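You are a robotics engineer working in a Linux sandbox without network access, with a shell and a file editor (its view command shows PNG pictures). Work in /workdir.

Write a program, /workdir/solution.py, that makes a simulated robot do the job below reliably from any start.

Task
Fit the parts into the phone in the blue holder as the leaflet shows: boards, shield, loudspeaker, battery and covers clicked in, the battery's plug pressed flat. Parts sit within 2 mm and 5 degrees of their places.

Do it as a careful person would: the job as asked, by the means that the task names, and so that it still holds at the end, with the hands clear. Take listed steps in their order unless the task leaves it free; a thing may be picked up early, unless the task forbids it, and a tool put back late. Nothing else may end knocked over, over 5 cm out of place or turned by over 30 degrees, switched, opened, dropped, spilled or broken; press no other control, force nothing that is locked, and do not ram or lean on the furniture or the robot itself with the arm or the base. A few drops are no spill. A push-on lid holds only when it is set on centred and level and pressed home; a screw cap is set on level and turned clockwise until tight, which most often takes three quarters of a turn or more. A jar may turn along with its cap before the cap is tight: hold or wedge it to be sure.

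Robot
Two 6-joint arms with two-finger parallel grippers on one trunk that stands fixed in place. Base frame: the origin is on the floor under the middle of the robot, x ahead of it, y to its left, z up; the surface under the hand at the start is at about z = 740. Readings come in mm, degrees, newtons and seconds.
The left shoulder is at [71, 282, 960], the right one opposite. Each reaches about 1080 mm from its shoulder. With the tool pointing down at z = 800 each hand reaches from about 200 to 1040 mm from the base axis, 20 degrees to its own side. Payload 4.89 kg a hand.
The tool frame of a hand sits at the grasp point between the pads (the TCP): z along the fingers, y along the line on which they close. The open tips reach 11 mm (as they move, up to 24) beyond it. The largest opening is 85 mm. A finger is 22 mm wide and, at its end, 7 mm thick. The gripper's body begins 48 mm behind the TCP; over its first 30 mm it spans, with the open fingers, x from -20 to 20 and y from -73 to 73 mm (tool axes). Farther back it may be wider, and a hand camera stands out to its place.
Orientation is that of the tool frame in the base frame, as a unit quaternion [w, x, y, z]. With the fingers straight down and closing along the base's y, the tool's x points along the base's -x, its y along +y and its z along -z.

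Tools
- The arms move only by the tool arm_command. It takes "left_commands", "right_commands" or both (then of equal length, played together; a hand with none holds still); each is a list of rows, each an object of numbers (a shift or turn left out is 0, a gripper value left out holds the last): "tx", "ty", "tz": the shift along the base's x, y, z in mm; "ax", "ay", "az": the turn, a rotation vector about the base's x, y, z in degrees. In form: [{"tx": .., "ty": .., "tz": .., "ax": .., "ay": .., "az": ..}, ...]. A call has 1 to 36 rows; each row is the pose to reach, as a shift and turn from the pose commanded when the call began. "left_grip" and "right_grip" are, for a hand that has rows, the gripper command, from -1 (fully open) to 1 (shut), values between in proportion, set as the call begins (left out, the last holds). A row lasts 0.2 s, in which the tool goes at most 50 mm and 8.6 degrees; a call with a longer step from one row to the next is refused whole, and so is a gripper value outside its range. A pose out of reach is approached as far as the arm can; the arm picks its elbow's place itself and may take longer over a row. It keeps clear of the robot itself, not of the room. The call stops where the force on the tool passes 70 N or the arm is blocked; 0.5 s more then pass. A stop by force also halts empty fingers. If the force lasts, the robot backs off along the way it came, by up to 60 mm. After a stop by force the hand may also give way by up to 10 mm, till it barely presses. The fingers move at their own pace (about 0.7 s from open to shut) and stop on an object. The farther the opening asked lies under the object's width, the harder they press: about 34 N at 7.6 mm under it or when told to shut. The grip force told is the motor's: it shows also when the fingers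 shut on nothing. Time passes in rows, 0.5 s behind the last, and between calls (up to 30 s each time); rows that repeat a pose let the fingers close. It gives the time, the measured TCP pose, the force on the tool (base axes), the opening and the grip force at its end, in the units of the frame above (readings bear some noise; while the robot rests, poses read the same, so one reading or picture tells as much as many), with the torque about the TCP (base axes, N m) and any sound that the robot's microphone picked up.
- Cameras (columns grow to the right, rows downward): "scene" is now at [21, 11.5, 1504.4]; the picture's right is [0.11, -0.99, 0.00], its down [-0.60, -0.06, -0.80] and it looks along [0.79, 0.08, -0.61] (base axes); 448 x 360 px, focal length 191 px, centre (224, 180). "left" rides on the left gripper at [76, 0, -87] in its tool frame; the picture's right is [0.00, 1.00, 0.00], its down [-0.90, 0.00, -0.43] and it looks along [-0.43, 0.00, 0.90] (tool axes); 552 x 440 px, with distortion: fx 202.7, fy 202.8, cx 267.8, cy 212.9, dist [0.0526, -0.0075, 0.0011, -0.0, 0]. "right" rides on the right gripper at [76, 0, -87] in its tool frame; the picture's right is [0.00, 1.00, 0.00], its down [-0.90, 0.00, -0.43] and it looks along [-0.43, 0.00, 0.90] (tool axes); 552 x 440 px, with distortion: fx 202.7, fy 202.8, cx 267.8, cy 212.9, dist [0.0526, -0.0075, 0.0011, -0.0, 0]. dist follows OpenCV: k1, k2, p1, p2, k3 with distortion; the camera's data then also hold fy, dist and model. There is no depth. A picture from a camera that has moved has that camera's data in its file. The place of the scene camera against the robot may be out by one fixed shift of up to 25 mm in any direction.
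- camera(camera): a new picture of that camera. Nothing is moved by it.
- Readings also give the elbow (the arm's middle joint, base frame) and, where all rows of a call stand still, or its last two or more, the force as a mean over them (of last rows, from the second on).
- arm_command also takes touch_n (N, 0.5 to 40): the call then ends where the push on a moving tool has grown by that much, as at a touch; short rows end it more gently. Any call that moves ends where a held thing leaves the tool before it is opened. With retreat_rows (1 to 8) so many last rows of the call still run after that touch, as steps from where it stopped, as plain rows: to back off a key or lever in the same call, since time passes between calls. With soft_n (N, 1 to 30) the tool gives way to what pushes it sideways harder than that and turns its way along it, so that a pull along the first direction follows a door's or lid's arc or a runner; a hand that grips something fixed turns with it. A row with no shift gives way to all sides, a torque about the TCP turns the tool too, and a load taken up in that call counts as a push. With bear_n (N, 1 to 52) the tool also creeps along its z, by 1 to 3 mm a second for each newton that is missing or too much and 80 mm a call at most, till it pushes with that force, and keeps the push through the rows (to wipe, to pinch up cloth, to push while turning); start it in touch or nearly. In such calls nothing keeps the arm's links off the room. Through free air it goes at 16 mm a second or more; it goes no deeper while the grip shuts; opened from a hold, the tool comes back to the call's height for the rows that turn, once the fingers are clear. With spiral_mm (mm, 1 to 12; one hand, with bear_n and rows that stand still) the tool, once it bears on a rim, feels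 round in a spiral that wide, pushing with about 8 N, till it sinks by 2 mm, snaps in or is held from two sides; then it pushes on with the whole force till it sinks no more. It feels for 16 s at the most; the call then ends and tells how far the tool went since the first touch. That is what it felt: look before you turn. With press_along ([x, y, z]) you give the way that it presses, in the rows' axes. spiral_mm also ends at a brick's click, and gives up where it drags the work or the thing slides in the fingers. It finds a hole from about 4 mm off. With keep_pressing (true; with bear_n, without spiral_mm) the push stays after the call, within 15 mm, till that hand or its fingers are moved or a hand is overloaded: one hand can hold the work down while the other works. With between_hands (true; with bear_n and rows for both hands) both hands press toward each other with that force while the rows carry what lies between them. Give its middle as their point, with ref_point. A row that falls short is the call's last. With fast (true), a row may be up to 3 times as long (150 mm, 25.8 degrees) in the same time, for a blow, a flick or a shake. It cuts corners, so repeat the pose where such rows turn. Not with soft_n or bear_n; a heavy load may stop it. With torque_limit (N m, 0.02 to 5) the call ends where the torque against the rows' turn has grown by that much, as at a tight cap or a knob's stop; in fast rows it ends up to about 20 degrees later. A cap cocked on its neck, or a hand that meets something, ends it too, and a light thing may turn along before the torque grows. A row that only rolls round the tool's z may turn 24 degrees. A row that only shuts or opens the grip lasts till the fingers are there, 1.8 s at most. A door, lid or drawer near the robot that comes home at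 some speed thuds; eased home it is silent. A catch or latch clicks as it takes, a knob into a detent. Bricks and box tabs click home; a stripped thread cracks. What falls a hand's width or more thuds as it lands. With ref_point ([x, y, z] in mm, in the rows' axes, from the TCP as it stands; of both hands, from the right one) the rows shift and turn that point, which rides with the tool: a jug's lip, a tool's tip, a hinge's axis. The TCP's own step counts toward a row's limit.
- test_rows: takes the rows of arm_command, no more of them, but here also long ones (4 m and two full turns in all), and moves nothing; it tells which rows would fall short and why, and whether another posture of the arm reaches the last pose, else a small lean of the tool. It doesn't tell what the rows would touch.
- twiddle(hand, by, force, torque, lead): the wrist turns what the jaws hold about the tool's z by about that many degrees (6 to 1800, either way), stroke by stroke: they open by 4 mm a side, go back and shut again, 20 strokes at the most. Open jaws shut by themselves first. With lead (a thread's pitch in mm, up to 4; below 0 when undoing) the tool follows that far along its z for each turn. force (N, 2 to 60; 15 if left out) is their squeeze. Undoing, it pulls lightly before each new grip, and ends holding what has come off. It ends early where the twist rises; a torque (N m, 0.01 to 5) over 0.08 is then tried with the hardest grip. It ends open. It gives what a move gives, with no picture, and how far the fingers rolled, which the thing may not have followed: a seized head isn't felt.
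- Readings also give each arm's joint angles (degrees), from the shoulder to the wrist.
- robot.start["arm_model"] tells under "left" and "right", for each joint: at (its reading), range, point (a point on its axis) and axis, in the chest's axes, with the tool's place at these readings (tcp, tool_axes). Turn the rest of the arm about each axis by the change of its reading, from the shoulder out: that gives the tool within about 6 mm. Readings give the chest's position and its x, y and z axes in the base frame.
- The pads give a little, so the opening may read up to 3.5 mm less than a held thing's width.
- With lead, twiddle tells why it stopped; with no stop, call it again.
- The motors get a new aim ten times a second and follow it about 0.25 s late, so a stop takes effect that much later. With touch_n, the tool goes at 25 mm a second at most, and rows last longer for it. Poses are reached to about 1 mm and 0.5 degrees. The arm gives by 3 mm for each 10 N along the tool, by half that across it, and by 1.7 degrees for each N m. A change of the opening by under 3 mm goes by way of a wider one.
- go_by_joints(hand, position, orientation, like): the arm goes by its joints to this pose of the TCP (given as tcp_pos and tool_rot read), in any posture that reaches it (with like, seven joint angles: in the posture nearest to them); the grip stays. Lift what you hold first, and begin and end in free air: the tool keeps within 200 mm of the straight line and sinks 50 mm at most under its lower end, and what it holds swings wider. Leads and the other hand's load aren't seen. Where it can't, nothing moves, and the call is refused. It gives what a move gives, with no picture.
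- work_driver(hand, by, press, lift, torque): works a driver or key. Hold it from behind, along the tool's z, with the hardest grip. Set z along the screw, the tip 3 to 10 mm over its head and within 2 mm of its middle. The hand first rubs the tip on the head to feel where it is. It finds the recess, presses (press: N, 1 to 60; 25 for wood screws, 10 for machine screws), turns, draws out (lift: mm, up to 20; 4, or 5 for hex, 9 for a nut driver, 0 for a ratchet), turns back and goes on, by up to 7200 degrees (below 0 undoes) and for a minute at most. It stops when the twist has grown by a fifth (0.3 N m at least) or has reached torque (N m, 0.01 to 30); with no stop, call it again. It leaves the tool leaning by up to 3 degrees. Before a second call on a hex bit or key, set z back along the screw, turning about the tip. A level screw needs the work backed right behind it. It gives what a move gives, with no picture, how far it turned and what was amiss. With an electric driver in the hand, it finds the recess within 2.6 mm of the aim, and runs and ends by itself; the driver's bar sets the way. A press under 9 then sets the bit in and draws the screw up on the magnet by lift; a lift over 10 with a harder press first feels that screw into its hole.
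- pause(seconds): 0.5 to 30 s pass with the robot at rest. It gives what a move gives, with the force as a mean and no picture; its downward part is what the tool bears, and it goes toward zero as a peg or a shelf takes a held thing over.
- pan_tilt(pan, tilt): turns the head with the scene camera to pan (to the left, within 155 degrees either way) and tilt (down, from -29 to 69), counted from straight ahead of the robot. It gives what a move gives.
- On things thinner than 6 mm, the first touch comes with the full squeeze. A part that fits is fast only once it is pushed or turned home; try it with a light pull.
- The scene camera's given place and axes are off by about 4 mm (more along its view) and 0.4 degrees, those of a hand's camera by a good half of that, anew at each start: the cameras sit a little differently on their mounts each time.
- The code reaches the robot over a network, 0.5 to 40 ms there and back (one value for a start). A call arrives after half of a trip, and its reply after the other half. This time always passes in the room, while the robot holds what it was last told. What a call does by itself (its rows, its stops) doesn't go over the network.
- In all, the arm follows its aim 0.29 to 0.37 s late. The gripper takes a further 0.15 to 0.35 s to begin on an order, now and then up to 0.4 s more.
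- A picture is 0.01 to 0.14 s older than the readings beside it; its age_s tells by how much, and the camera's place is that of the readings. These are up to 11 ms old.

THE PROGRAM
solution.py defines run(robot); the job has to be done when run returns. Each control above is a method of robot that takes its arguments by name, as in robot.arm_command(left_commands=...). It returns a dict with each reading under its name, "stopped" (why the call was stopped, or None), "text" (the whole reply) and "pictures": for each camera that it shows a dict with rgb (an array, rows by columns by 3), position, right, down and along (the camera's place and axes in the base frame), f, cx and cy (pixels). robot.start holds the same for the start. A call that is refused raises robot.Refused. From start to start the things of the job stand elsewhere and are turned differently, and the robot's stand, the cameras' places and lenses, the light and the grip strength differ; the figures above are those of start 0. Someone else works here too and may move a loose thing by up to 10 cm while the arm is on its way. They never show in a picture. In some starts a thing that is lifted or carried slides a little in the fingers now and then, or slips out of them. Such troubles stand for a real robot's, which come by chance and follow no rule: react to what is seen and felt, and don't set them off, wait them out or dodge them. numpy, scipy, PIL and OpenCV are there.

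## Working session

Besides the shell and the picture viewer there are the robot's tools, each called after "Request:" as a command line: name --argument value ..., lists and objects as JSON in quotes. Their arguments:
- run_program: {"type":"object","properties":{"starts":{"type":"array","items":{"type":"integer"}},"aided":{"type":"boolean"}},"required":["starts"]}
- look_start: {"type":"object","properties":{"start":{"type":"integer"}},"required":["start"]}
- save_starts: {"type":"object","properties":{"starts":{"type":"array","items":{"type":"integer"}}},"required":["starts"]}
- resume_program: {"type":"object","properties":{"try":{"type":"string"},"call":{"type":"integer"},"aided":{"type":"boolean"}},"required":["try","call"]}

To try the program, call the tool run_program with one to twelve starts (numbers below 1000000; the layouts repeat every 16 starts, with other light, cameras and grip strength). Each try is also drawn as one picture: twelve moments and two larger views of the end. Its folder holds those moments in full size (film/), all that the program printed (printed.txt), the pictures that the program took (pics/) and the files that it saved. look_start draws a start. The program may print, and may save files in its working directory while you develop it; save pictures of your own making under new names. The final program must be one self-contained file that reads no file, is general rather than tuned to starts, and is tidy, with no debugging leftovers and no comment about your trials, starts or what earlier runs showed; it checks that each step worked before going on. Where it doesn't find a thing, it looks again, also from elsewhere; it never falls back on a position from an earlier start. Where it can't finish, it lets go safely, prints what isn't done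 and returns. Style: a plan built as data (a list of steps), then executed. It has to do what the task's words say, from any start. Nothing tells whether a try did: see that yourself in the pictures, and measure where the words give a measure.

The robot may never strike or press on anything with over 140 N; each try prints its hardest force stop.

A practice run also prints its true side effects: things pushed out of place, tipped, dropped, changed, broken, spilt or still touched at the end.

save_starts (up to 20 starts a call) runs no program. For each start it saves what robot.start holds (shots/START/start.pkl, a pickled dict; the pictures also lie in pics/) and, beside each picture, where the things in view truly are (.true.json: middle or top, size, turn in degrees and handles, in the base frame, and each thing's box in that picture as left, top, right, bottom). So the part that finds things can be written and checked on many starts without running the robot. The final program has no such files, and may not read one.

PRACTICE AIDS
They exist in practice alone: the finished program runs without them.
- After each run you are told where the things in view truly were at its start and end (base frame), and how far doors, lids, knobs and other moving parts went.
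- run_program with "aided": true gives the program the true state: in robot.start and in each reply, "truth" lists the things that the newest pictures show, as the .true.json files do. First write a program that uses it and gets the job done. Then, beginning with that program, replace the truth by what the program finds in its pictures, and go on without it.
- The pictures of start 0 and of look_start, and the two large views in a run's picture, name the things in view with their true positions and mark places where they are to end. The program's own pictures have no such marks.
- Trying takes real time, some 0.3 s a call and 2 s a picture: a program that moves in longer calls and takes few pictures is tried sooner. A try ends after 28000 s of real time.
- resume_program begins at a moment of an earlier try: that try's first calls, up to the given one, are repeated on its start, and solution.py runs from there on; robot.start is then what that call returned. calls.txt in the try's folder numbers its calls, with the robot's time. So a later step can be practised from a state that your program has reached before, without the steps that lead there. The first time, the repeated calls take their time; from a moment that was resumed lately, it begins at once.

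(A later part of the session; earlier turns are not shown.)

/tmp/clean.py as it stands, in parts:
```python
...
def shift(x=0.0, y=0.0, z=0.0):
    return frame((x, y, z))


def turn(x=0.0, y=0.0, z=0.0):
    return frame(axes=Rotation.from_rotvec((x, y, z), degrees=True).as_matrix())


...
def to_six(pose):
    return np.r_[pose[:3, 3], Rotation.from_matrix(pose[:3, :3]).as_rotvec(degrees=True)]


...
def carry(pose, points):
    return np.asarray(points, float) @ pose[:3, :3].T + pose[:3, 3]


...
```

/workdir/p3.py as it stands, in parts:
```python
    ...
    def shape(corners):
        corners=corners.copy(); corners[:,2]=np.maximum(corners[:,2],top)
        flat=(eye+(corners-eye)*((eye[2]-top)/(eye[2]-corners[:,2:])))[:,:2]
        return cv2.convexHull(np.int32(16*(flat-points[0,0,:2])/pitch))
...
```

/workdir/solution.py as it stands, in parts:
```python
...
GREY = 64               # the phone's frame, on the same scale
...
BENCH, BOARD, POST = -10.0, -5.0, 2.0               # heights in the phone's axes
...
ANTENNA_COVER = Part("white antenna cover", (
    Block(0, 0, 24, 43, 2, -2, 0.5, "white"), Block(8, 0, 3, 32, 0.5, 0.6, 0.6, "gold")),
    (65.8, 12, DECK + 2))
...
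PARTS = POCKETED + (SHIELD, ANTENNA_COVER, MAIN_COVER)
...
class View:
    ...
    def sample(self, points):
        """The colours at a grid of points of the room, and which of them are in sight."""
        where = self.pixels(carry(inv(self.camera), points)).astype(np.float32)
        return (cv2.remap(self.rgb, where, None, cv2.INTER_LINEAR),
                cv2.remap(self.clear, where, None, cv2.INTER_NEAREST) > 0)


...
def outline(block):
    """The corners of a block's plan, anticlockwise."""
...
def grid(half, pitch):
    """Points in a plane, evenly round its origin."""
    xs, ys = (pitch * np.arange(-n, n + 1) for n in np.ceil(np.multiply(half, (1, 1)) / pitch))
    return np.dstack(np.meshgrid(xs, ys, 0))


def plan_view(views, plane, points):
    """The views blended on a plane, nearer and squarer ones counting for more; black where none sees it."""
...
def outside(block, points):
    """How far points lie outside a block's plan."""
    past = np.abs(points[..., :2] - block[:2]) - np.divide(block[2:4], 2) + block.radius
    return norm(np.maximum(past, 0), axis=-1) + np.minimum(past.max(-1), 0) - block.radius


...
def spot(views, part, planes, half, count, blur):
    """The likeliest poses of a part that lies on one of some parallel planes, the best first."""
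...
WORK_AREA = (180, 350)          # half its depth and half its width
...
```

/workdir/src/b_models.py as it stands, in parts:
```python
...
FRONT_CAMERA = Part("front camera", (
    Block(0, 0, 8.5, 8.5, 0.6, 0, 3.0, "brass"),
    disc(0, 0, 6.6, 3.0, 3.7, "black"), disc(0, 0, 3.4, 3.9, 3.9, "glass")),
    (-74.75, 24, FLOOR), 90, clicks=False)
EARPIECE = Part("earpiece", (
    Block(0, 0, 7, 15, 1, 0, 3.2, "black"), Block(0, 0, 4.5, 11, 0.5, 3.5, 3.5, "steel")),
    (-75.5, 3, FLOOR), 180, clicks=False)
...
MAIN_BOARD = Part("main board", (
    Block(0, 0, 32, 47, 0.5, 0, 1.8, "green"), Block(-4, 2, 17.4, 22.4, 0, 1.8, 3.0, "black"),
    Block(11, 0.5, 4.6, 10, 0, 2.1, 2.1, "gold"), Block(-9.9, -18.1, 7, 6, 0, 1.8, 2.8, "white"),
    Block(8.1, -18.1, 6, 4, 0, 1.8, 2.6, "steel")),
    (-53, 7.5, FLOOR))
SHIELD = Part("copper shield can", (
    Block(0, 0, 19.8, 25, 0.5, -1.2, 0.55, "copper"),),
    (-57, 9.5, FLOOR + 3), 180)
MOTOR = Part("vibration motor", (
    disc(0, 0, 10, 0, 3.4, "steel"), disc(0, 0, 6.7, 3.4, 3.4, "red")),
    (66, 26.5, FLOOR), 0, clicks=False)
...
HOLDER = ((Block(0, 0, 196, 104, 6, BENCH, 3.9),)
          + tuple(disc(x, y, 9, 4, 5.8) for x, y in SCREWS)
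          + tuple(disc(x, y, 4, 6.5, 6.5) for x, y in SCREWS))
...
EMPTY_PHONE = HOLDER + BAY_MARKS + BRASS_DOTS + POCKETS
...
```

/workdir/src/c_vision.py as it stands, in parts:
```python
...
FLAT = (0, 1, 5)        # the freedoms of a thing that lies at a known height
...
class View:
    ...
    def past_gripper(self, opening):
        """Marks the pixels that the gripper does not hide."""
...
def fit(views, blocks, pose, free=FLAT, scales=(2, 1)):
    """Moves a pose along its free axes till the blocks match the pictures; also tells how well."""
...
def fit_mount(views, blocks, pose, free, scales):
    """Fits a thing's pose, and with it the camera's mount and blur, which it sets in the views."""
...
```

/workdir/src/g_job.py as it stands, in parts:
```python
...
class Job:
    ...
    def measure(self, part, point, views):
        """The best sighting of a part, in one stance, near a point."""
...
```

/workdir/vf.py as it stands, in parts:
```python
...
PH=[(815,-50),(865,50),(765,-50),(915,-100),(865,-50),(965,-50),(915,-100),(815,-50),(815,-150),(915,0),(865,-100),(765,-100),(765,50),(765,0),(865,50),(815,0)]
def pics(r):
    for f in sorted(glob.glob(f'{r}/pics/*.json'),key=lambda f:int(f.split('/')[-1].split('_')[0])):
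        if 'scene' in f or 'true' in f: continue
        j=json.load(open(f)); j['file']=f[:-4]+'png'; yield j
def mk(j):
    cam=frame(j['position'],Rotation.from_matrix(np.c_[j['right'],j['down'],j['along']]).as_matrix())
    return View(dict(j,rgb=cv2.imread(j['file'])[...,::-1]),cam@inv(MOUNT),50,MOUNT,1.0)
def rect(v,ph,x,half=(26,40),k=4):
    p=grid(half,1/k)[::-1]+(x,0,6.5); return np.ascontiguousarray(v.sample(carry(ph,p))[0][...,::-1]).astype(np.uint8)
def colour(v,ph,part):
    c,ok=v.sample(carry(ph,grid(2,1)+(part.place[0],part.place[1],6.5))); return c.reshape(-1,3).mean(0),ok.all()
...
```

```bash
cd /workdir && cat vf.py && python3 vf.py 041 && cat vf4.py && ls runs/041_start168 && ls runs/041_start168/pics | wc -l
```

```text
# rectified looks at the hidden parts in clean runs: the last picture in which each is seen before its cover is on
import sys,glob,json,cv2,numpy as np,importlib.util
from solution import *
PH=[(815,-50),(865,50),(765,-50),(915,-100),(865,-50),(965,-50),(915,-100),(815,-50),(815,-150),(915,0),(865,-100),(765,-100),(765,50),(765,0),(865,50),(815,0)]
def pics(r):
    for f in sorted(glob.glob(f'{r}/pics/*.json'),key=lambda f:int(f.split('/')[-1].split('_')[0])):
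        if 'scene' in f or 'true' in f: continue
        j=json.load(open(f)); j['file']=f[:-4]+'png'; yield j
def mk(j):
    cam=frame(j['position'],Rotation.from_matrix(np.c_[j['right'],j['down'],j['along']]).as_matrix())
    return View(dict(j,rgb=cv2.imread(j['file'])[...,::-1]),cam@inv(MOUNT),50,MOUNT,1.0)
def rect(v,ph,x,half=(26,40),k=4):
    p=grid(half,1/k)[::-1]+(x,0,6.5); return np.ascontiguousarray(v.sample(carry(ph,p))[0][...,::-1]).astype(np.uint8)
def colour(v,ph,part):
    c,ok=v.sample(carry(ph,grid(2,1)+(part.place[0],part.place[1],6.5))); return c.reshape(-1,3).mean(0),ok.all()
if __name__=='__main__':
    tiles=[]
    for r in sorted(glob.glob(f'runs/{sys.argv[1]}_*')):
        s=int(r.split('start')[1]); ph=shift(*PH[s%16],750)@turn(z=-90); P=[j for j in pics(r) if j['position'][2]<930][::-1]; row=[]
        for part,x,test in ((SHIELD,-57,lambda c:c[0]>1.22*c[1] and c[0]>90),(MOTOR,60,lambda c:c[0]>1.3*c[1])):
            im=np.zeros((321,209,3),np.uint8)
            for j in P:
                if norm(np.array(j['position'][:2])+(70,0)-carry(ph,part.place)[:2])>(150 if part is SHIELD else 125): continue
                v=mk(j); c,ok=colour(v,ph,part)
                if ok and test(c) and (part is MOTOR or colour(v,ph,FRONT_CAMERA)[1] and colour(v,ph,EARPIECE)[1]):
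                    im=rect(v,ph,x); cv2.putText(im,f"{s} {j['file'].split('/')[-1][:4]}",(2,14),0,.5,(0,255,255),1); break
            row.append(im)
        tiles.append(np.hstack(row))
    while len(tiles)%4: tiles.append(tiles[0]*0)
    cv2.imwrite('pics/hidden.png',np.vstack([np.hstack(tiles[i:i+4]) for i in range(0,len(tiles),4)]))
from vf import *
s=138; r=f'runs/037_start{s}'; ph=shift(*PH[s%16],750)@turn(z=-90); t=[]
for j in pics(r):
    n=int(j['file'].split('/')[-1].split('_')[0])
    if n<50 or j['position'][2]>930 or norm(np.array(j['position'][:2])+(76,0)-PH[s%16])>130: continue
    im=rect(mk(j),ph,0,(90,42),1.4); cv2.putText(im,f"{n}",(105,14),0,.5,(0,255,255),1); t.append(im)
print(len(t))
while len(t)%7: t.append(t[0]*0)
cv2.imwrite('pics/seq138.png',np.vstack([np.hstack(t[i:i+7]) for i in range(0,len(t),7)]))
calls.txt
film
film.png
pics
printed.txt
solution.py
294
```

View /workdir/pics/hidden.png

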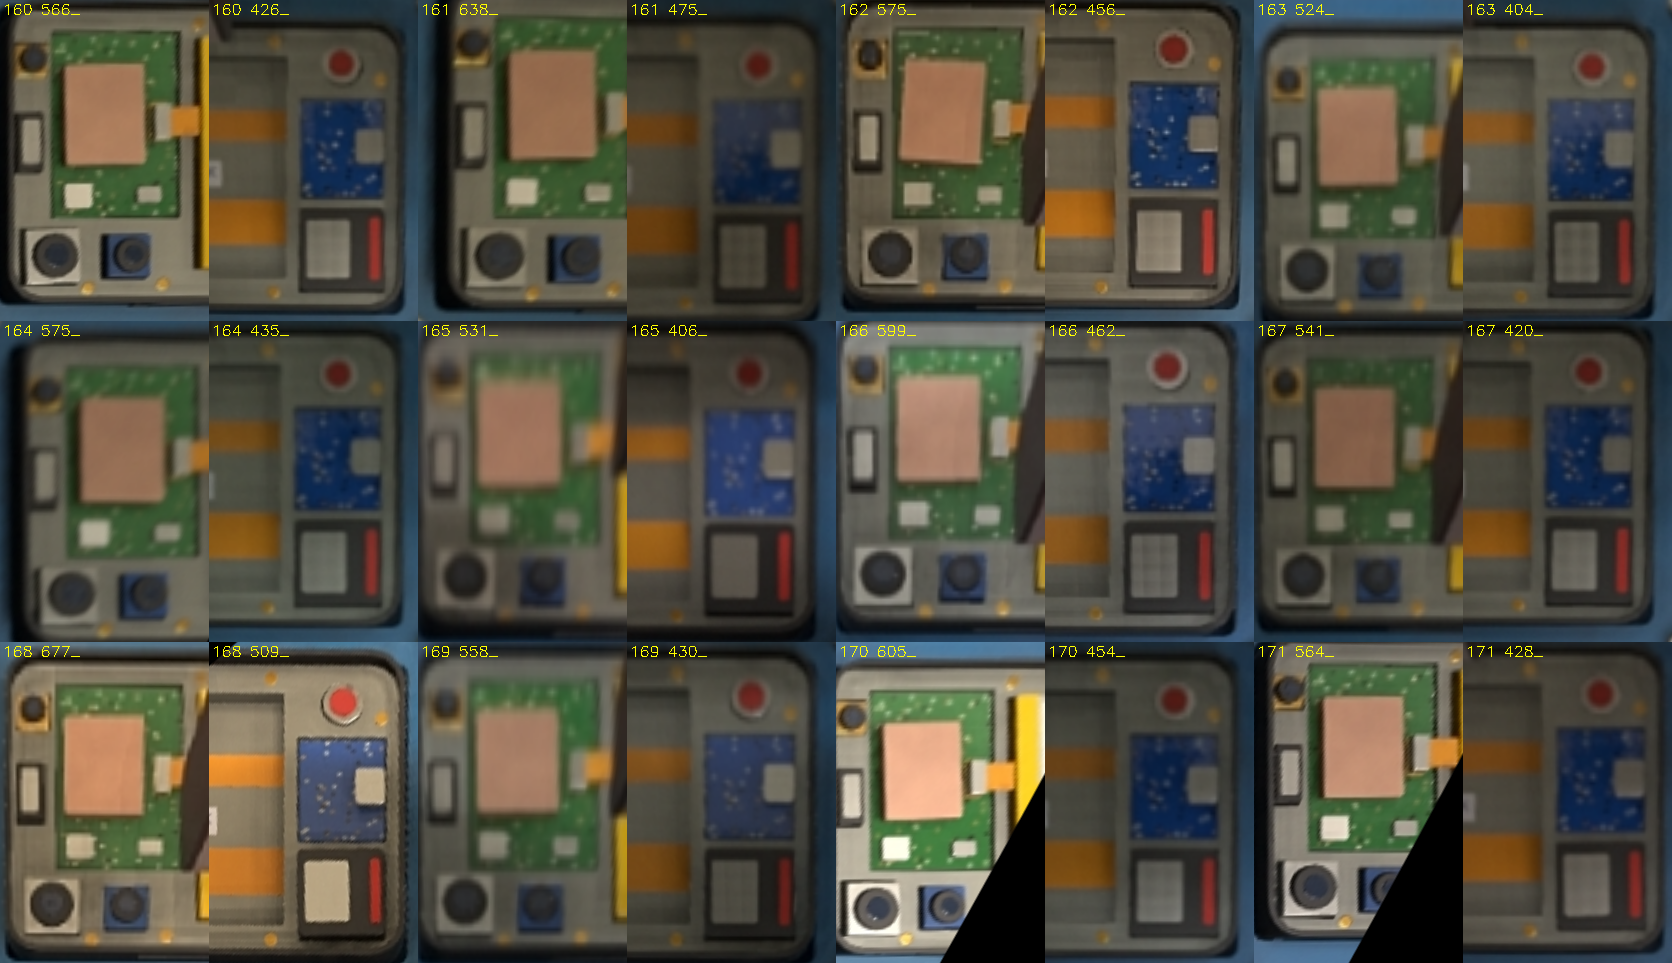

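View /workdir/runs/041_start168/film.png

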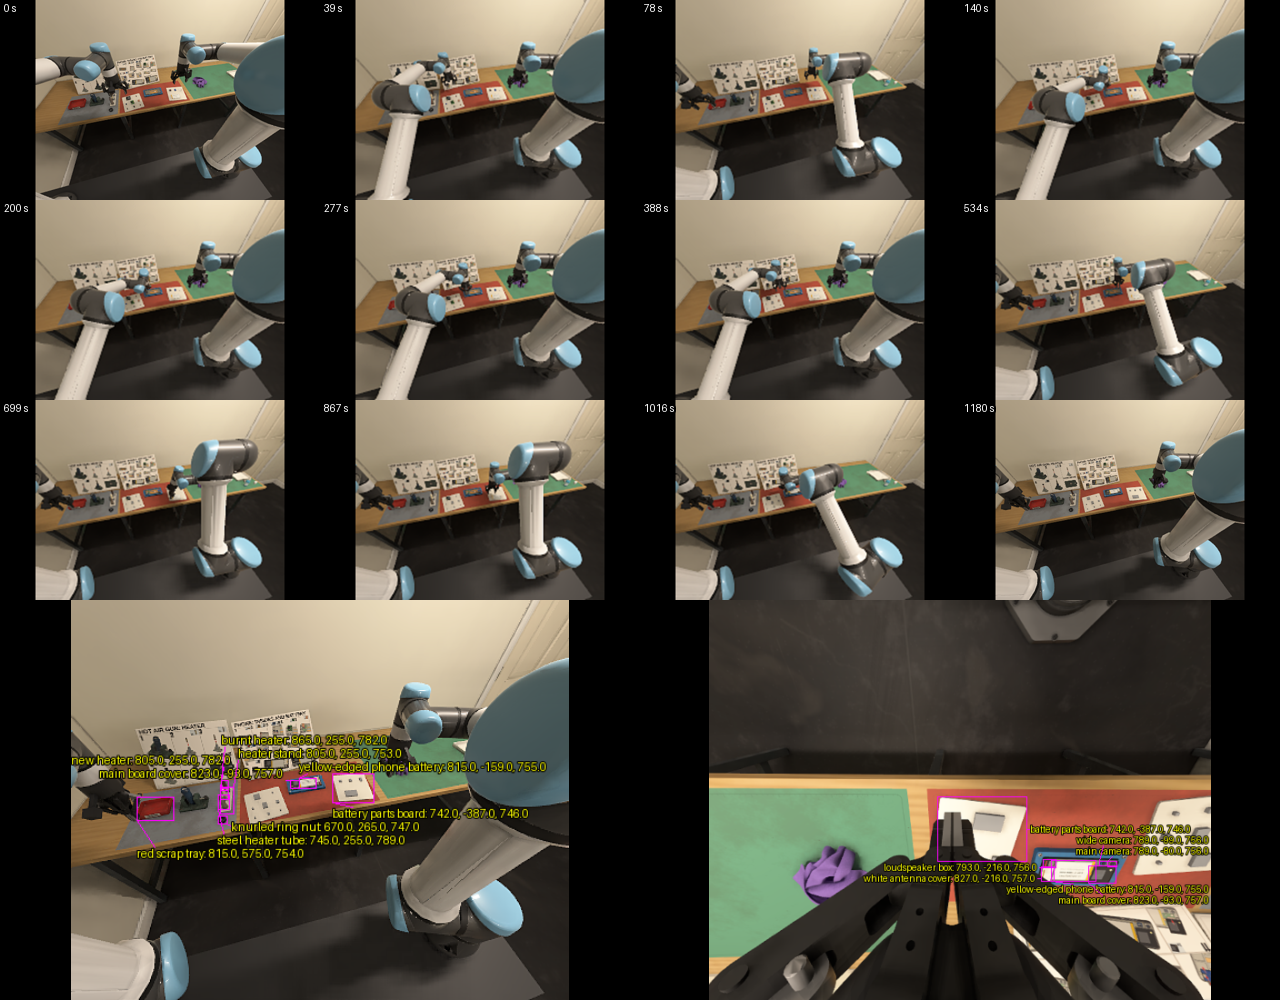

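```bash
cd /workdir && cat > vf5.py <<'EOF'
from vf import *
# measure the hidden parts against the holder in the last pictures that show them
for r in sorted(glob.glob(f'runs/{sys.argv[1]}_*')):
    s=int(r.split('start')[1]); ph=shift(*PH[s%16],750)@turn(z=-90); P=[j for j in pics(r) if j['position'][2]<930][::-1]
    out=[]
    for part,key,test in ((SHIELD,SHIELD,lambda c:c[0]>1.22*c[1] and c[0]>90),(FRONT_CAMERA,SHIELD,None),(EARPIECE,SHIELD,None),(MOTOR,MOTOR,lambda c:c[0]>1.3*c[1])):
        test=test or (lambda c:c[0]>1.22*c[1] and c[0]>90)
        res=[]
        for j in P:
            if norm(np.array(j['position'][:2])+(70,0)-carry(ph,part.place)[:2])>110: continue
            v=mk(j); c,ok=colour(v,ph,key)
            if ok and test(c) and colour(v,ph,part)[1]:
                h,m=fit([v],HOLDER,ph)
                p,m2=fit([v],part.blocks,h@shift(*part.place),FLAT if part.period else (0,1),(1,))
                res.append(to_six(inv(h@shift(*part.place))@p)[[0,1,5]])
                if len(res)>=5: break
        out.append(f"{part.name[:8]} {np.round(np.median(res,0),1)}")
    print(s,*out,sep=' | ')
EOF
python3 vf5.py 041; sed -n 1,3p runs/041_start168/calls.txt; ls runs/041_start168/pics/*.png | sed 's/.*\///' | sort -n | tr '\n' ' '
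```

```text
160 | copper s [-2.  -2.7  1.1] | front ca [-1.6  1.4 -0.4] | earpiece [-0.7 -0.8 -0.2] | vibratio [ 0.5 -1.4 -0. ]
161 | copper s [1.9 3.1 1.8] | front ca [ 0.8 -2.3  0.8] | earpiece [ 1.4  3.5 -0.3] | vibratio [ 0.8 -0.3 -0. ]
162 | copper s [-1.   0.8 -3.2] | front ca [-1.4  0.3 -1.7] | earpiece [-0.9  0.5  0. ] | vibratio [-0.3  0.1  0. ]
163 | copper s [ 3.5 -1.1  0.8] | front ca [-0.8 -1.8 -1.5] | earpiece [-0.5 -1.1 -0.7] | vibratio [ 0.6 -2.1  0. ]
164 | copper s [ 2.  -0.4 -0.2] | front ca [-0.5 -0.7 -2.7] | earpiece [ 2.3 -0.5  0. ] | vibratio [ 0.1 -1.8 -0. ]
165 | copper s [0.5 1.8 0.2] | front ca [-0.1  0.5 -5. ] | earpiece [-0.   1.4 -0.4] | vibratio [-1.   1.6 -0. ]
166 | copper s [-5.1  1.4  0.7] | front ca [ 0.2  1.9 -4.6] | earpiece [ 0.7  2.2 -0.4] | vibratio [-1.8  2.5  0. ]
167 | copper s [ 1.7 -0.4 -0.2] | front ca [-0.4 -1.2 -0.7] | earpiece [ 0.9 -0.5 -1. ] | vibratio [ 0.1 -1.5  0. ]
168 | copper s [1.8 0.1 0. ] | front ca [-0.6 -0.5 -0.6] | earpiece [1.7 0.1 0.2] | vibratio [-0.8 -1.   0. ]
169 | copper s [0.4 1.4 0.9] | front ca [ 0.   0.6 -2.8] | earpiece [0.4 1.  0.3] | vibratio [-0.4  2.  -0. ]
170 | copper s [0.3 0.6 1.7] | front ca [ 0.1 -0.  -3. ] | earpiece [0.2 0.3 0.8] | vibratio [ 0.7 -0.7 -0. ]
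171 | copper s [-0.3  0.4  0.6] | front ca [-0.8  0.1 -1.1] | earpiece [-0.1  0.2 -0.3] | vibratio [-0.2  0.1  0. ]
1 1.7 s arm_command
2 3.6 s arm_command
3 6.0 s arm_command
000_left.png 000_right.png 000_scene.png 005_left.png 007_left.png 010_left.png 013_left.png 017_left.png 020_left.png 024_left.png 027_left.png 029_left.png 031_left.png 034_left.png 039_right.png 042_right.png 045_right.png 049_right.png 052_right.png 056_right.png 059_right.png 061_right.png 063_right.png 066_right.png 072_left.png 074_left.png 088_left.png 090_left.png 103_left.png 105_left.png 116_left.png 118_left.png 127_left.png 129_left.png 137_left.png 139_left.png 152_left.png 154_left.png 164_left.png 167_left.png 178_left.png 180_left.png 191_left.png 193_left.png 203_left.png 206_left.png 212_left.png 214_left.png 224_left.png 226_left.png 236_left.png 240_left.png 243_left.png 245_left.png 247_left.png 249_left.png 251_left.png 253_left.png 265_left.png 267_left.png 282_left.png 284_left.png 294_left.png 297_left.png 304_left.png 306_left.png 313_left.png 315_left.png 324_left.png 326_left.png 336_left.png 338_left.png 349_left.png 351_left.png 360_left.png 362_left.png 375_right.png 377_right.png 384_right.png 386_right.png 395_right.png 397_right.png 406_right.png 408_right.png 414_right.png 416_right.png 426_right.png 428_right.png 438_right.png 440_right.png 452_right.png 454_right.png 463_right.png 465_right.png 476_right.png 478_right.png 490_right.png 492_right.png 503_right.png 505_right.png 507_right.png 509_right.png 520_right.png 522_right.png 534_right.png 536_right.png 545_right.png 547_right.png 549_right.png 551_right.png 553_right.png 555_right.png 557_right.png 559_right.png 561_right.png 564_right.png 566_right.png 568_right.png 570_right.png 578_right.png 580_right.png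 589_right.png 591_right.png 600_right.png 603_right.png 611_right.png 613_right.png 623_right.png 626_right.png 641_right.png 643_right.png 653_right.png 655_right.png 664_right.png 666_right.png 675_right.png 677_right.png 688_left.png 690_left.png 698_left.png 700_left.png 712_left.png 714_left.png 726_left.png 728_left.png 737_left.png 739_left.png 
```

```bash
cd /workdir && cat calls.py; sed -n 405,512p runs/041_start168/calls.txt | cut -c1-200
```

```text
import pickle,sys,numpy as np
C=pickle.load(open(f'/workdir/runs/{sys.argv[1]}/calls.pkl','rb')); a,b=map(int,sys.argv[2].split('-'))
for n,name,k,r in C:
    if a<=n<=b:
        if name!='arm_command': print(n,name); continue
        s='left' if 'left_commands' in k else 'right'; rows=k[s+'_commands']
        print(n,len(rows),[round(v,1) for v in rows[-1].values()],{a:(round(85*(1-b)/2,1) if 'grip' in a else b) for a,b in k.items() if 'commands' not in a},r['clock'],r[s+'_tcp_pos'],r[s+'_wrist_force'],r[s+'_grip_width'],r[s+'_gripper_force'],(r['stopped'] or '')[:70],r.get('heard',''))
405 632.3 s camera
406 634.3 s arm_command
407 634.4 s camera
408 636.9 s arm_command
409 638.3 s arm_command
410 641.2 s arm_command
411 642.9 s arm_command
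412 645.8 s arm_command
413 647.2 s arm_command
414 648.1 s arm_command
415 650.2 s arm_command
416 650.2 s camera
417 652.3 s arm_command
418 652.3 s camera
419 655.6 s arm_command
420 656.9 s arm_command
421 658.2 s arm_command
422 660.7 s arm_command
423 662.4 s arm_command
424 665.0 s arm_command
425 666.5 s arm_command
426 667.4 s arm_command
427 669.9 s arm_command
428 669.9 s camera
429 672.0 s arm_command
430 672.0 s camera
431 675.6 s arm_command
432 676.9 s arm_command
433 679.3 s arm_command
434 680.6 s arm_command
435 681.9 s arm_command
436 683.8 s arm_command
437 685.5 s arm_command
438 687.3 s arm_command
439 688.6 s arm_command
440 689.7 s arm_command
441 691.7 s arm_command
442 691.8 s camera
443 693.8 s arm_command
444 693.8 s camera
445 699.0 s arm_command
446 700.2 s arm_command
447 703.5 s arm_command
448 705.0 s arm_command
449 706.9 s arm_command
450 708.7 s arm_command
451 710.0 s arm_command
452 711.1 s arm_command
453 714.8 s arm_command
454 714.8 s camera
455 716.6 s arm_command
456 716.6 s camera
457 728.0 s arm_command
458 728.0 s camera
459 731.5 s arm_command
460 731.5 s camera
461 739.6 s arm_command
462 740.9 s arm_command
463 744.1 s arm_command
464 745.4 s arm_command
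465 747.1 s arm_command
466 749.0 s arm_command
467 750.2 s arm_command
468 751.3 s arm_command
469 755.0 s arm_command
470 755.0 s camera
471 757.1 s arm_command
472 757.1 s camera
473 773.8 s arm_command
474 775.1 s arm_command
475 776.4 s arm_command
476 778.8 s arm_command
477 780.3 s arm_command
478 782.2 s arm_command
479 784.0 s arm_command
480 785.3 s arm_command
481 786.4 s arm_command
482 790.0 s arm_command
483 790.0 s camera
484 792.1 s arm_command
485 792.1 s camera
486 803.7 s arm_command
487 805.0 s arm_command
488 807.6 s arm_command
489 815.5 s arm_command
490 822.8 s arm_command
491 824.5 s arm_command
492 826.5 s arm_command
493 826.5 s camera
494 828.4 s arm_command
495 828.4 s camera
496 838.7 s arm_command
497 838.7 s camera
498 841.0 s arm_command
499 841.0 s camera
500 843.2 s arm_command
501 843.3 s camera
502 845.5 s arm_command
503 845.5 s camera
504 847.8 s arm_command
505 847.8 s camera
506 851.1 s arm_command
507 851.1 s camera
508 853.2 s arm_command
509 853.2 s camera
510 866.7 s arm_command
511 866.7 s camera
512 868.8 s arm_command
```

```bash
cd /workdir && cat > vf5.py <<'EOF'
from vf import *
# measure the hidden parts in the last pictures that show them, cameras calibrated on the try's own first pictures
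def calib(r,ph):
    A=list(pics(r)); out={}
    for side,first in (('left',2),('right',1)):
        V=[mk(j) for j in [j for j in A if side in j['file']][first:first+5]]
        for v in V: v.clear=v.past_gripper(85)
        p,_=fit_mount(V,HOLDER,ph,FLAT,(4,2)); p,m=fit_mount(V,EMPTY_PHONE,p,FLAT,(2,1))
        out[side]=(V[0].mount,V[0].blur,p)
    return out
def view(j,C):
    v=mk(j); v.mount,v.blur,h=C['left' if 'left' in j['file'] else 'right']; return v,h
if __name__=='__main__':
  for r in sorted(glob.glob(f'runs/{sys.argv[1]}_*')):
    s=int(r.split('start')[1]); ph=shift(*PH[s%16],750)@turn(z=-90); P=[j for j in pics(r) if j['position'][2]<930][::-1]
    C=calib(r,ph); out=[]
    cop=lambda c:c[0]>1.22*c[1] and c[0]>90
    for part,key,test in ((SHIELD,SHIELD,cop),(FRONT_CAMERA,SHIELD,cop),(EARPIECE,SHIELD,cop),(MAIN_BOARD,SHIELD,cop),(MOTOR,MOTOR,lambda c:c[0]>1.3*c[1])):
        res=[]
        blocks=part.blocks if part is not MAIN_BOARD else part.blocks[:1]+part.blocks[3:]
        for j in P:
            if norm(np.array(j['position'][:2])+(70,0)-carry(ph,part.place)[:2])>110: continue
            v,h=view(j,C); c,ok=colour(v,h,key)
            if ok and test(c) and colour(v,h,part)[1]:
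                h,m=fit([v],HOLDER,h,scales=(1,))
                p,m2=fit([v],blocks,h@shift(*part.place),FLAT if part.period else (0,1),(2,1) if part.clicks else (1,))
                res.append(to_six(inv(h@shift(*part.place))@p)[[0,1,5]])
                if len(res)>=7: break
        m=np.median(res,0); out.append(f"{part.name[:6]} {norm(m[:2]):.1f}mm {m[2]:+.1f}")
    print(s,*out,sep=' | ')
EOF
python3 vf5.py 041
cat > vf6.py <<'EOF'
from vf5 import *
r='runs/041_start168'; ph=shift(*PH[8],750)@turn(z=-90); C=calib(r,ph); t=[]
for j in pics(r):
    n=int(j['file'].split('/')[-1].split('_')[0])
    if 445<n<615:
        v,_=view(j,C); im=rect(v,shift(779,-440,746)@turn(z=-90),0,(45,45),2.2); cv2.putText(im,f"{n}",(5,14),0,.5,(0,0,255),1); t.append(im)
while len(t)%8: t.append(t[0]*0)
cv2.imwrite('pics/seq168.png',np.vstack([np.hstack(t[i:i+8]) for i in range(0,len(t),8)]))
EOF
python3 vf6.py
```

```text
160 | copper 0.1mm +1.2 | front  0.8mm -1.7 | earpie 0.3mm -0.2 | main b 0.2mm -0.7 | vibrat 1.2mm -0.0
161 | copper 0.4mm +0.9 | front  1.0mm -1.1 | earpie 0.2mm -0.2 | main b 0.2mm -1.3 | vibrat 0.8mm +0.0
162 | copper 0.8mm -3.0 | front  0.9mm -0.7 | earpie 0.5mm +0.1 | main b 0.6mm -2.0 | vibrat 0.5mm +0.0
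163 | copper 0.7mm +1.0 | front  0.8mm -1.4 | earpie 0.4mm +0.1 | main b 0.7mm -1.4 | vibrat 0.1mm +0.0
164 | copper 0.7mm -0.2 | front  0.8mm -2.0 | earpie 0.5mm +0.5 | main b 0.4mm -1.5 | vibrat 0.4mm -0.0
165 | copper 0.7mm +0.4 | front  1.0mm -2.7 | earpie 0.6mm -1.5 | main b 0.5mm -1.1 | vibrat 0.6mm -0.0
166 | copper 0.4mm +0.4 | front  0.4mm -0.6 | earpie 0.1mm -0.5 | main b 0.1mm -1.1 | vibrat 0.8mm +0.0
167 | copper 0.5mm -0.0 | front  0.3mm -0.0 | earpie 0.2mm +0.4 | main b 0.4mm -1.8 | vibrat 0.3mm +0.0
168 | copper 0.6mm +0.1 | front  0.6mm +0.7 | earpie 0.9mm +0.1 | main b 0.6mm -2.2 | vibrat 0.4mm -0.0
169 | copper 0.6mm +0.9 | front  0.5mm -3.0 | earpie 0.1mm +0.8 | main b 0.8mm -1.2 | vibrat 0.8mm +0.0
170 | copper 0.6mm +1.6 | front  0.5mm -3.6 | earpie 0.3mm +0.7 | main b 0.7mm -1.2 | vibrat 0.6mm -0.0
171 | copper 0.6mm +0.6 | front  0.5mm -1.2 | earpie 0.4mm -0.4 | main b 0.3mm -1.3 | vibrat 0.4mm +0.0
```

View /workdir/pics/seq168.png

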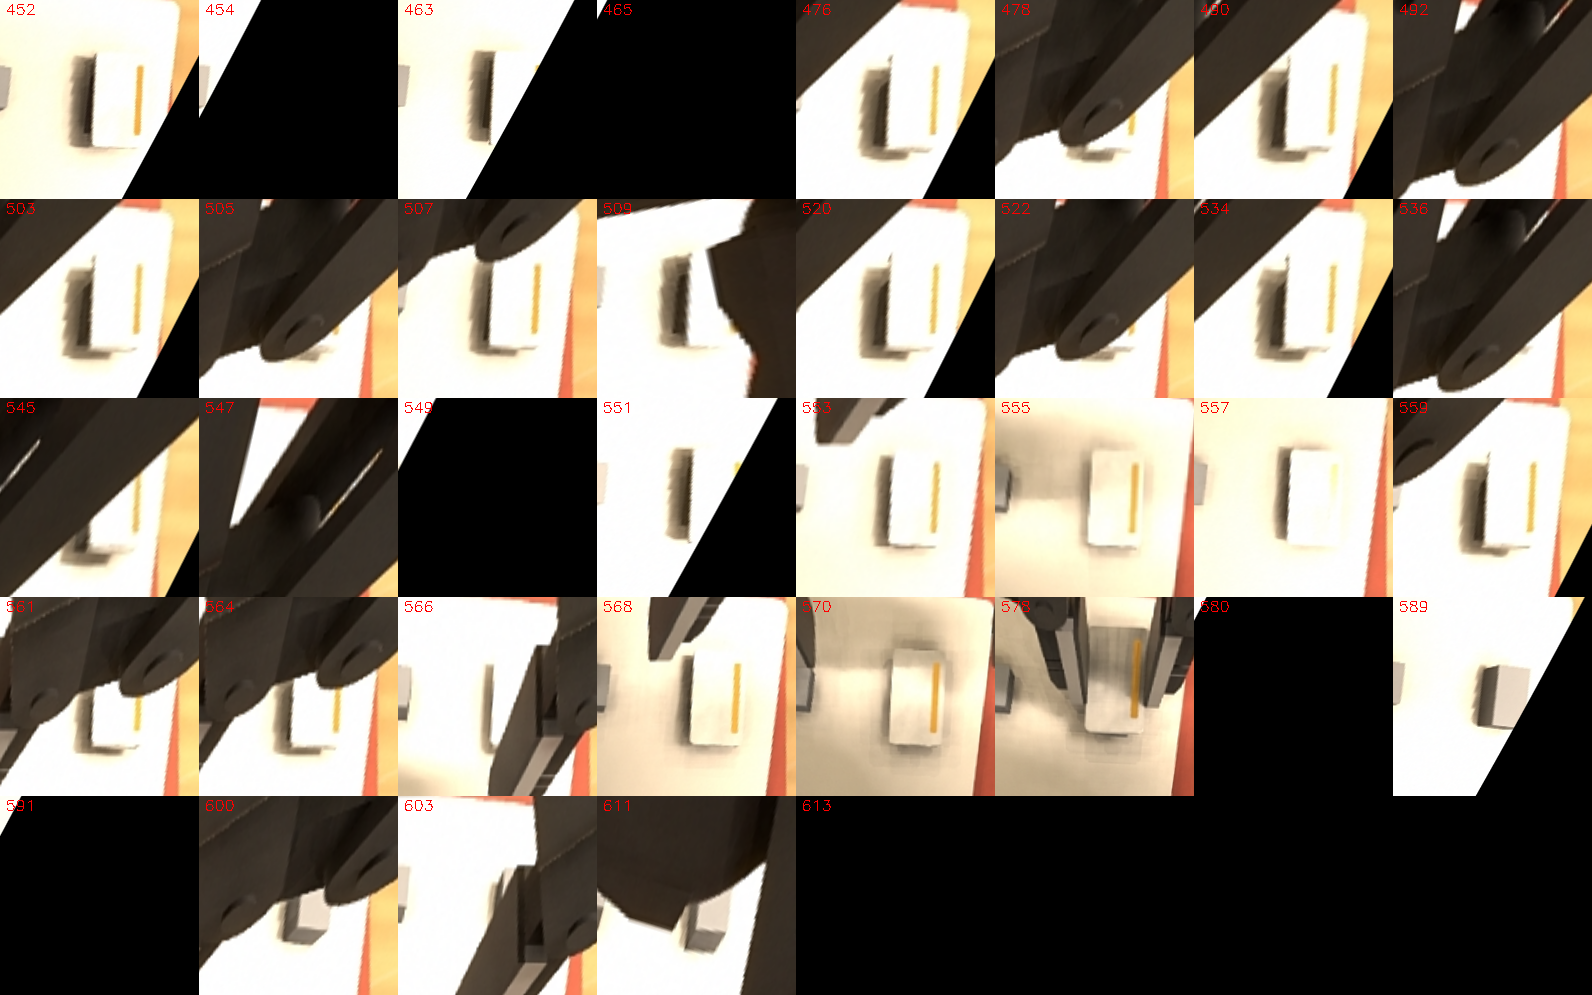

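```bash
cd /workdir && cat > vf7.py <<'EOF'
from vf5 import *
import solution as S
r='runs/041_start168'; ph=shift(*PH[8],750)@turn(z=-90); C=calib(r,ph)
J={int(j['file'].split('/')[-1].split('_')[0]):j for j in pics(r)}
def V(n,op):
    v,h=view(J[n],C); v.clear=v.past_gripper(op); return v
cast={}
for side,ns in (('left',(7,10,13,17,20)),('right',(39,42,45,49,52))):
    vs=[V(n,85) for n in ns]; pose=C[side][2]
    ends=carry(pose,np.hstack([grid((14,34),2)+(x,0,4) for x in (-60,-48,64)]))
    cast[side]=np.median(np.vstack([c[s] for c,s in (v.sample(ends) for v in vs)]),0)/GREY
print(cast)
def W(n,op):
    v=V(n,op); v.cast=cast['left' if 'left' in J[n]['file'] else 'right']; return v
ov=[W(n,85) for n in (24,27,29,31,34,56,59,61,63,66)]
plane=shift(*ph[:3,3])@shift(-60,0,POST)
if __name__=='__main__':
    im=np.clip(plan_view(ov,plane,grid(WORK_AREA,.5))*2,0,255).astype(np.uint8)[...,::-1].copy()
    for sc,p in spot(ov,ANTENNA_COVER,[plane],WORK_AREA,4,1.2):
        print(round(float(sc),3),np.round(to_six(p),1))
        q=(carry(inv(plane)@p,np.insert(outline(ANTENNA_COVER.body),2,0,1))[:,:2]+WORK_AREA)*2
        cv2.polylines(im,[q.astype(np.int32)],True,(0,0,255),1)
    im=cv2.rotate(im[::-1],cv2.ROTATE_90_COUNTERCLOCKWISE)
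    raw=np.hstack([cv2.imread(J[n]['file']) for n in (476,478)]); raw=np.pad(raw,((0,0),(0,im.shape[1]-raw.shape[1]),(0,0)))
    cv2.imwrite('pics/ov168.png',np.vstack([im,raw]))
EOF
python3 vf7.py
```

```text
{'left': array([1.6897812, 1.6311493, 1.452179 ], dtype=float32), 'right': array([1.9017334, 1.7062988, 1.3428345], dtype=float32)}
0.136 [ 687.5 -303.   752.    -0.    -0.   -90. ]
0.12 [ 779. -444.  752.    0.    0.   90.]
0.063 [821.   18.  752.    0.    0.    7.5]
0.054 [788.  154.5 752.    0.    0.   97.5]
```

View /workdir/pics/ov168.png

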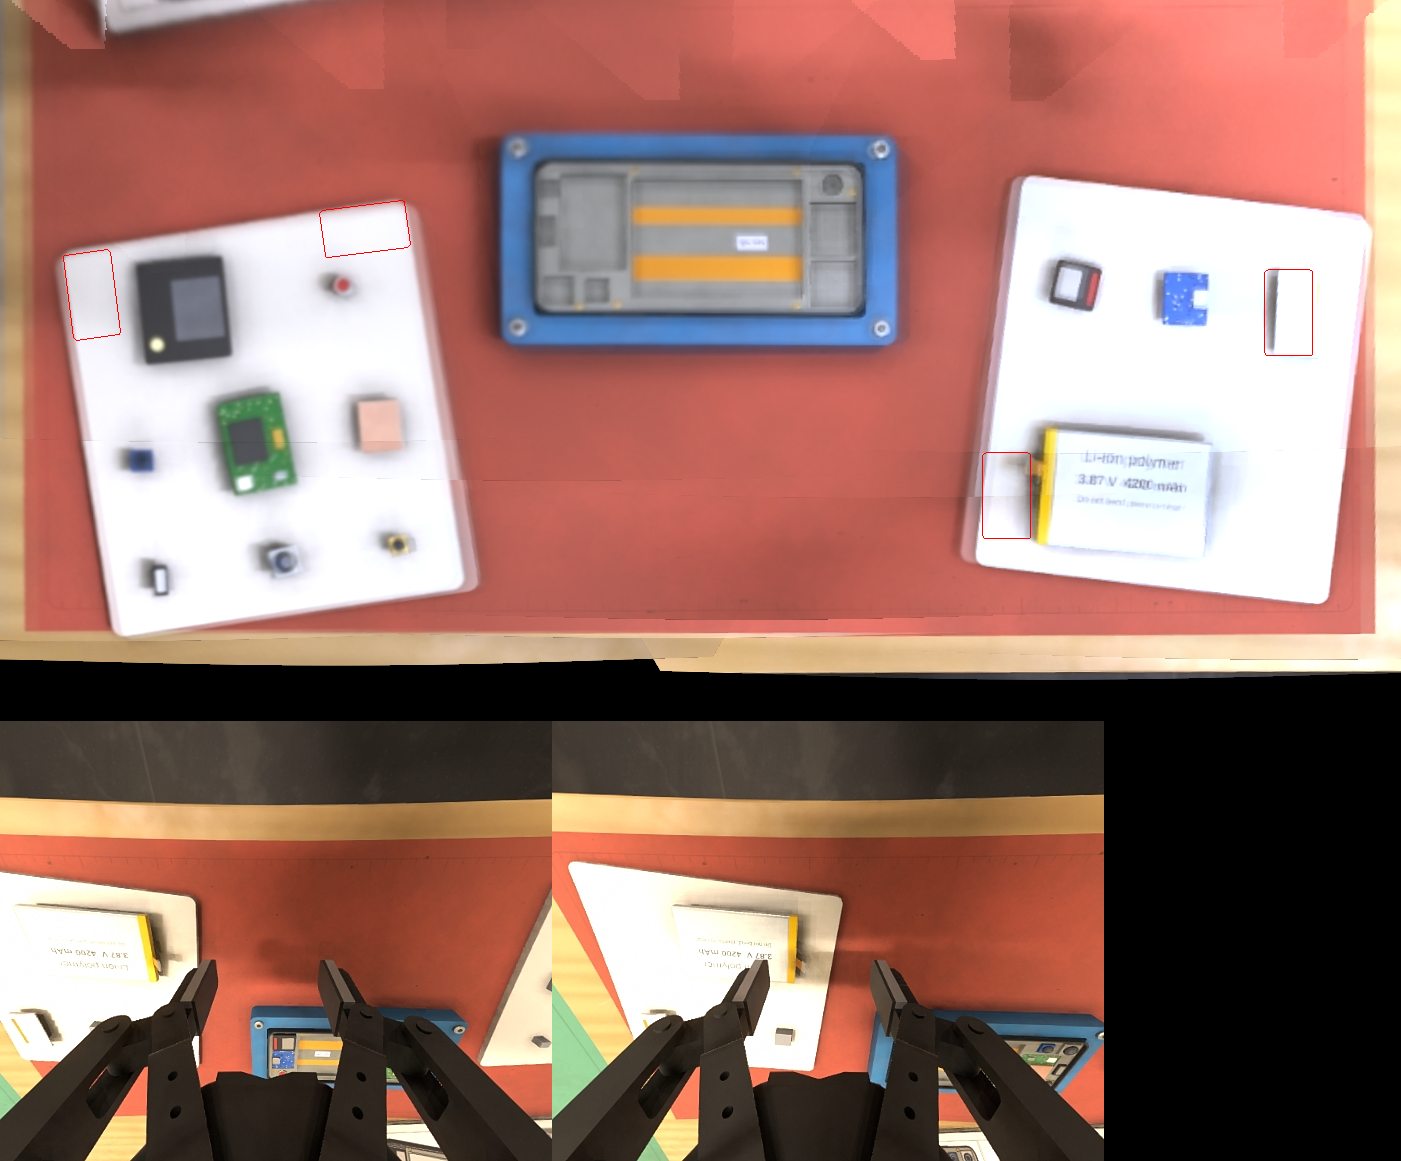

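```bash
cd /workdir && cat > vf8.py <<'EOF'
from vf5 import *
import pickle,os
cv2.setNumThreads(1)
def load(r):
    s=int(r.split('start')[1]); ph=shift(*PH[s%16],750)@turn(z=-90); C=calib(r,ph); A=list(pics(r)); ov=[]; cast={}
    for side,first in (('left',2),('right',1)):
        L=[j for j in A if side in j['file']]; vs=[]
        for j in L[first:first+10]:
            v,h=view(j,C); v.clear=v.past_gripper(85); vs.append(v)
        ends=carry(C[side][2],np.hstack([grid((14,34),2)+(x,0,4) for x in (-60,-48,64)]))
        cast[side]=np.median(np.vstack([c[k] for c,k in (v.sample(ends) for v in vs[:5])]),0)/GREY
        for v in vs[5:]: v.cast=cast[side]; ov.append(v)
    return s,ph,C,cast,ov
if __name__=='__main__':
  for run in sys.argv[1:]:
    for r in sorted(glob.glob(f'runs/{run}_*')):
        s,ph,C,cast,ov=load(r); plane=shift(*ph[:3,3])@shift(-60,0,POST); o=[]
        for part in PARTS:
            f=[sc for sc,p in spot(ov,part,[plane],WORK_AREA,4,1.2) if outside(HOLDER[0],(inv(ph)@p)[:3,3])>0]+[-1]
            o.append(f"{f[0]*100:3.0f}/{f[1]*100:<3.0f}")
        print(s,*o,flush=True)
EOF
python3 -c "
from solution import *
print('   ',*[f'{p.name[-7:]:7}' for p in PARTS])"
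(OMP_NUM_THREADS=1 python3 vf8.py 041 028 > /tmp/a.txt & OMP_NUM_THREADS=1 python3 vf8.py 036 037 > /tmp/b.txt; wait); cat /tmp/a.txt /tmp/b.txt
```

```text
     camera arpiece  camera  camera n board n motor g board ker box battery eld can a cover d cover
160  26/2    37/-100  48/15   28/12   51/-17  50/-100  26/3    45/-11  29/7    41/11   34/21   52/-38
161  20/3    29/-100  45/19   35/12   52/-12  49/16   42/7    45/-11  38/9    38/14   30/13   57/-32
162  15/-2   16/-100  46/-100  29/6    49/-22  56/-100  34/-5   46/-100  43/8    28/6    40/30   54/-39
163  17/-5   29/-100  42/15   21/-6   47/-18  48/-100  32/6    44/-10  48/9    37/7    35/22   58/-35
164  16/11   27/-100  49/18   28/16   56/-10  36/22   37/7    58/-10  48/14   38/10   34/23   52/-37
165  11/8    22/-100  44/17   21/10   51/-12  47/22   38/8    56/-9   52/8    30/13   29/19   54/-35
166  20/2    26/-100  47/18   27/6    46/-16  54/16   35/4    47/-100  43/7    24/10   25/23   55/-38
167  21/-3   24/-100  44/13   31/1    44/-15  47/13   27/2    56/-100  43/2    35/13   41/24   53/-36
168   6/5    19/-100  41/11   14/6    52/-12  30/18   38/3    44/-13  33/6    25/9    14/12   57/-40
169  30/10   14/-100  45/15   17/12   54/-11  53/23   29/3    46/-10  50/3    30/8    39/26   60/-34
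170  22/3    36/-100  45/13   29/10   55/-15  54/-100  27/5    51/-8   38/10   24/11   39/22   54/-35
171  32/-5   38/-100  46/-100  31/7    54/-17  55/12   22/2    55/-12  52/6    34/12   41/23   56/-31
100  24/4    34/-100  50/21   34/11   55/-16  47/16   38/3    60/-11  43/14   40/11   31/24   51/-38
101  23/-8   25/-100  44/13   26/-2   51/-16  55/-100  38/4    61/-100  47/16   31/10   29/21   57/-34
102  16/1    23/-100  49/18   22/7    49/-17  51/15   33/4    47/-10  42/9    22/10   34/24   54/-38
103  17/3    32/-100  43/16   30/12   50/-13  48/16   28/5    55/-12  40/7    37/12   35/18   58/-37
104  10/6    22/-100  41/-100  24/5    51/-11  37/20   37/4    50/-12  38/6    25/12   28/11   60/-35
105  30/-4   26/-100  46/12   21/4    53/-18  58/12   35/0    47/-11  52/4    32/10   32/22   60/-35
106  26/4    35/-100  48/16   30/13   55/-13  52/16   26/5    52/-10  41/10   25/12   40/23   57/-36
107  31/-0   42/-100  49/14   34/8    52/-16  55/13   23/2    52/-12  50/7    38/11   36/22   60/-31
108  31/1    38/-100  43/-100  33/8    51/-18  49/13   27/0    53/-11  41/6    34/11   41/24   56/-34
109  20/6    35/-100  50/14   28/17   57/-13  35/19   26/1    51/-100  39/3    33/13   44/23   63/-35
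110  25/5    26/-100  48/15   32/13   56/-13  46/16   21/-2   44/-12  48/4    31/12   36/27   64/-35
111  13/-6   37/-100  46/-100  25/6    50/-14  53/-100  40/4    47/-9   36/4    37/10   28/18   64/-38
112  21/10   41/-100  50/17   29/18   57/-14  46/20   26/7    47/-10  34/8    39/9    36/26   57/-36
113  25/-3   21/-100  48/-100  30/3    51/-17  52/-100  45/1    45/-100  31/5    29/11   22/7    55/-33
114  15/7    34/-100  49/17   30/18   60/-14  53/20   37/0    47/-13  47/7    33/5    40/24   61/-37
115  16/2    30/-100  46/13   26/3    52/-13  49/16   30/7    40/-9   45/12   34/11   21/12   59/-39
116  22/4    37/-100  48/18   27/16   54/-12  38/18   37/5    58/-11  47/11   33/11   29/19   56/-38
117  16/3    31/-100  43/15   28/5    49/-14  56/14   36/7    53/-10  50/9    34/11   29/20   53/-36
118  25/2    25/-100  46/18   28/9    52/-17  53/16   34/3    47/-10  40/9    30/11   41/19   56/-37
119  18/1    30/2    43/15   30/2    49/-14  50/12   22/3    51/-12  41/0    38/12   44/27   54/-36
124  21/-2   28/-100  40/-100  26/2    50/-21  55/-100  26/-1   49/-100  38/4    33/13   37/22   50/-35
125  12/1    33/-100  51/15   31/11   52/-17  40/-100  30/2    55/-100  33/9    36/13   42/26   59/-35
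126  30/9    29/-100  47/17   26/17   55/-11  43/22   28/-0   45/-100  45/5    31/14   32/23   66/-34
127  21/8    41/-100  46/18   37/18   52/-10  47/21   43/8    52/-9   42/6    36/8    43/20   64/-36
120   5/-0   20/-100  43/15   20/0    48/-16  40/14   37/3    47/-100  37/4    18/13   26/9    61/-36
121  30/13   16/-100  46/18   19/15   58/-11  51/24   36/2    46/-11  48/7    27/14   30/22   64/-36
122  28/1    34/-100  49/15   29/12   54/-15  53/14   25/5    50/-100  42/10   28/17   44/28   53/-35
123  32/1    45/-100  50/14   35/16   53/-14  51/13   20/1    50/-12  38/4    36/6    33/21   59/-33
131  16/1    29/-100  48/17   25/3    49/-14  49/13   31/8    41/-8   48/11   36/12   27/19   61/-36
133  14/-1   26/-100  43/16   29/-3   45/-16  53/11   36/6    61/-8   41/5    30/7    31/22   52/-37
134  18/-5   21/-100  47/14   32/-1   51/-21  53/-100  36/2    44/-12  43/10   25/13   23/14   55/-37
136   7/2    20/-100  42/13   13/-0   42/-13  37/17   37/2    41/-12  33/5    35/9    31/12   57/-35
137  29/2    26/-100  48/16   31/4    41/-17  55/15   28/2    43/-100  42/2    34/5    39/23   55/-37
138  27/6    32/-100  46/17   29/14   52/-13  52/19   25/6    51/-11  39/11   28/10   45/27   54/-36
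139  29/1    35/-100  45/10   27/6    49/-17  54/-100  20/0    50/-12  33/6    37/12   33/17   57/-36
149  20/1    35/-100  43/17   30/-1   47/-16  52/8    41/5    60/-10  51/6    32/11   31/20   57/-35
```

```bash
cd /workdir && cat > vf9.py <<'EOF'
from vf7 import *
class J0(Job):
    def __init__(s): s.holder=C['right'][2]; s.boards=[]; s.posts={}; s.waiting={}; s.fitted=[]
j=J0()
for ns,pt in (((476,478),(687.5,-303,752)),((490,492),(687.5,-303,752)),((503,505),(687.5,-303,752)),((503,505,507,509),(687.5,-303,752)),((520,522),(687.5,-303,752)),((568,570),(779,-444,752))):
    s=j.measure(ANTENNA_COVER,np.array(pt),[W(n,64) for n in ns]); print(ns,round(float(s.likeness),3),np.round(to_six(s.pose),1))
EOF
python3 vf9.py
```

```text
{'left': array([1.6897812, 1.6311493, 1.452179 ], dtype=float32), 'right': array([1.9017334, 1.7062988, 1.3428345], dtype=float32)}
(476, 478) 0.127 [ 673.6 -300.3  742.    -0.    -0.   -96.3]
(490, 492) 0.11 [ 683.6 -302.4  752.    -0.    -0.   -97.1]
(503, 505) 0.116 [ 673.2 -300.1  742.     0.     0.    84.1]
(503, 505, 507, 509) 0.111 [ 672.8 -300.1  742.     0.     0.    83.4]
(520, 522) 0.092 [ 672.9 -300.3  742.     0.     0.    83.1]
(568, 570) 0.408 [ 778.3 -449.9  752.    -0.    -0.   -92.7]
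```

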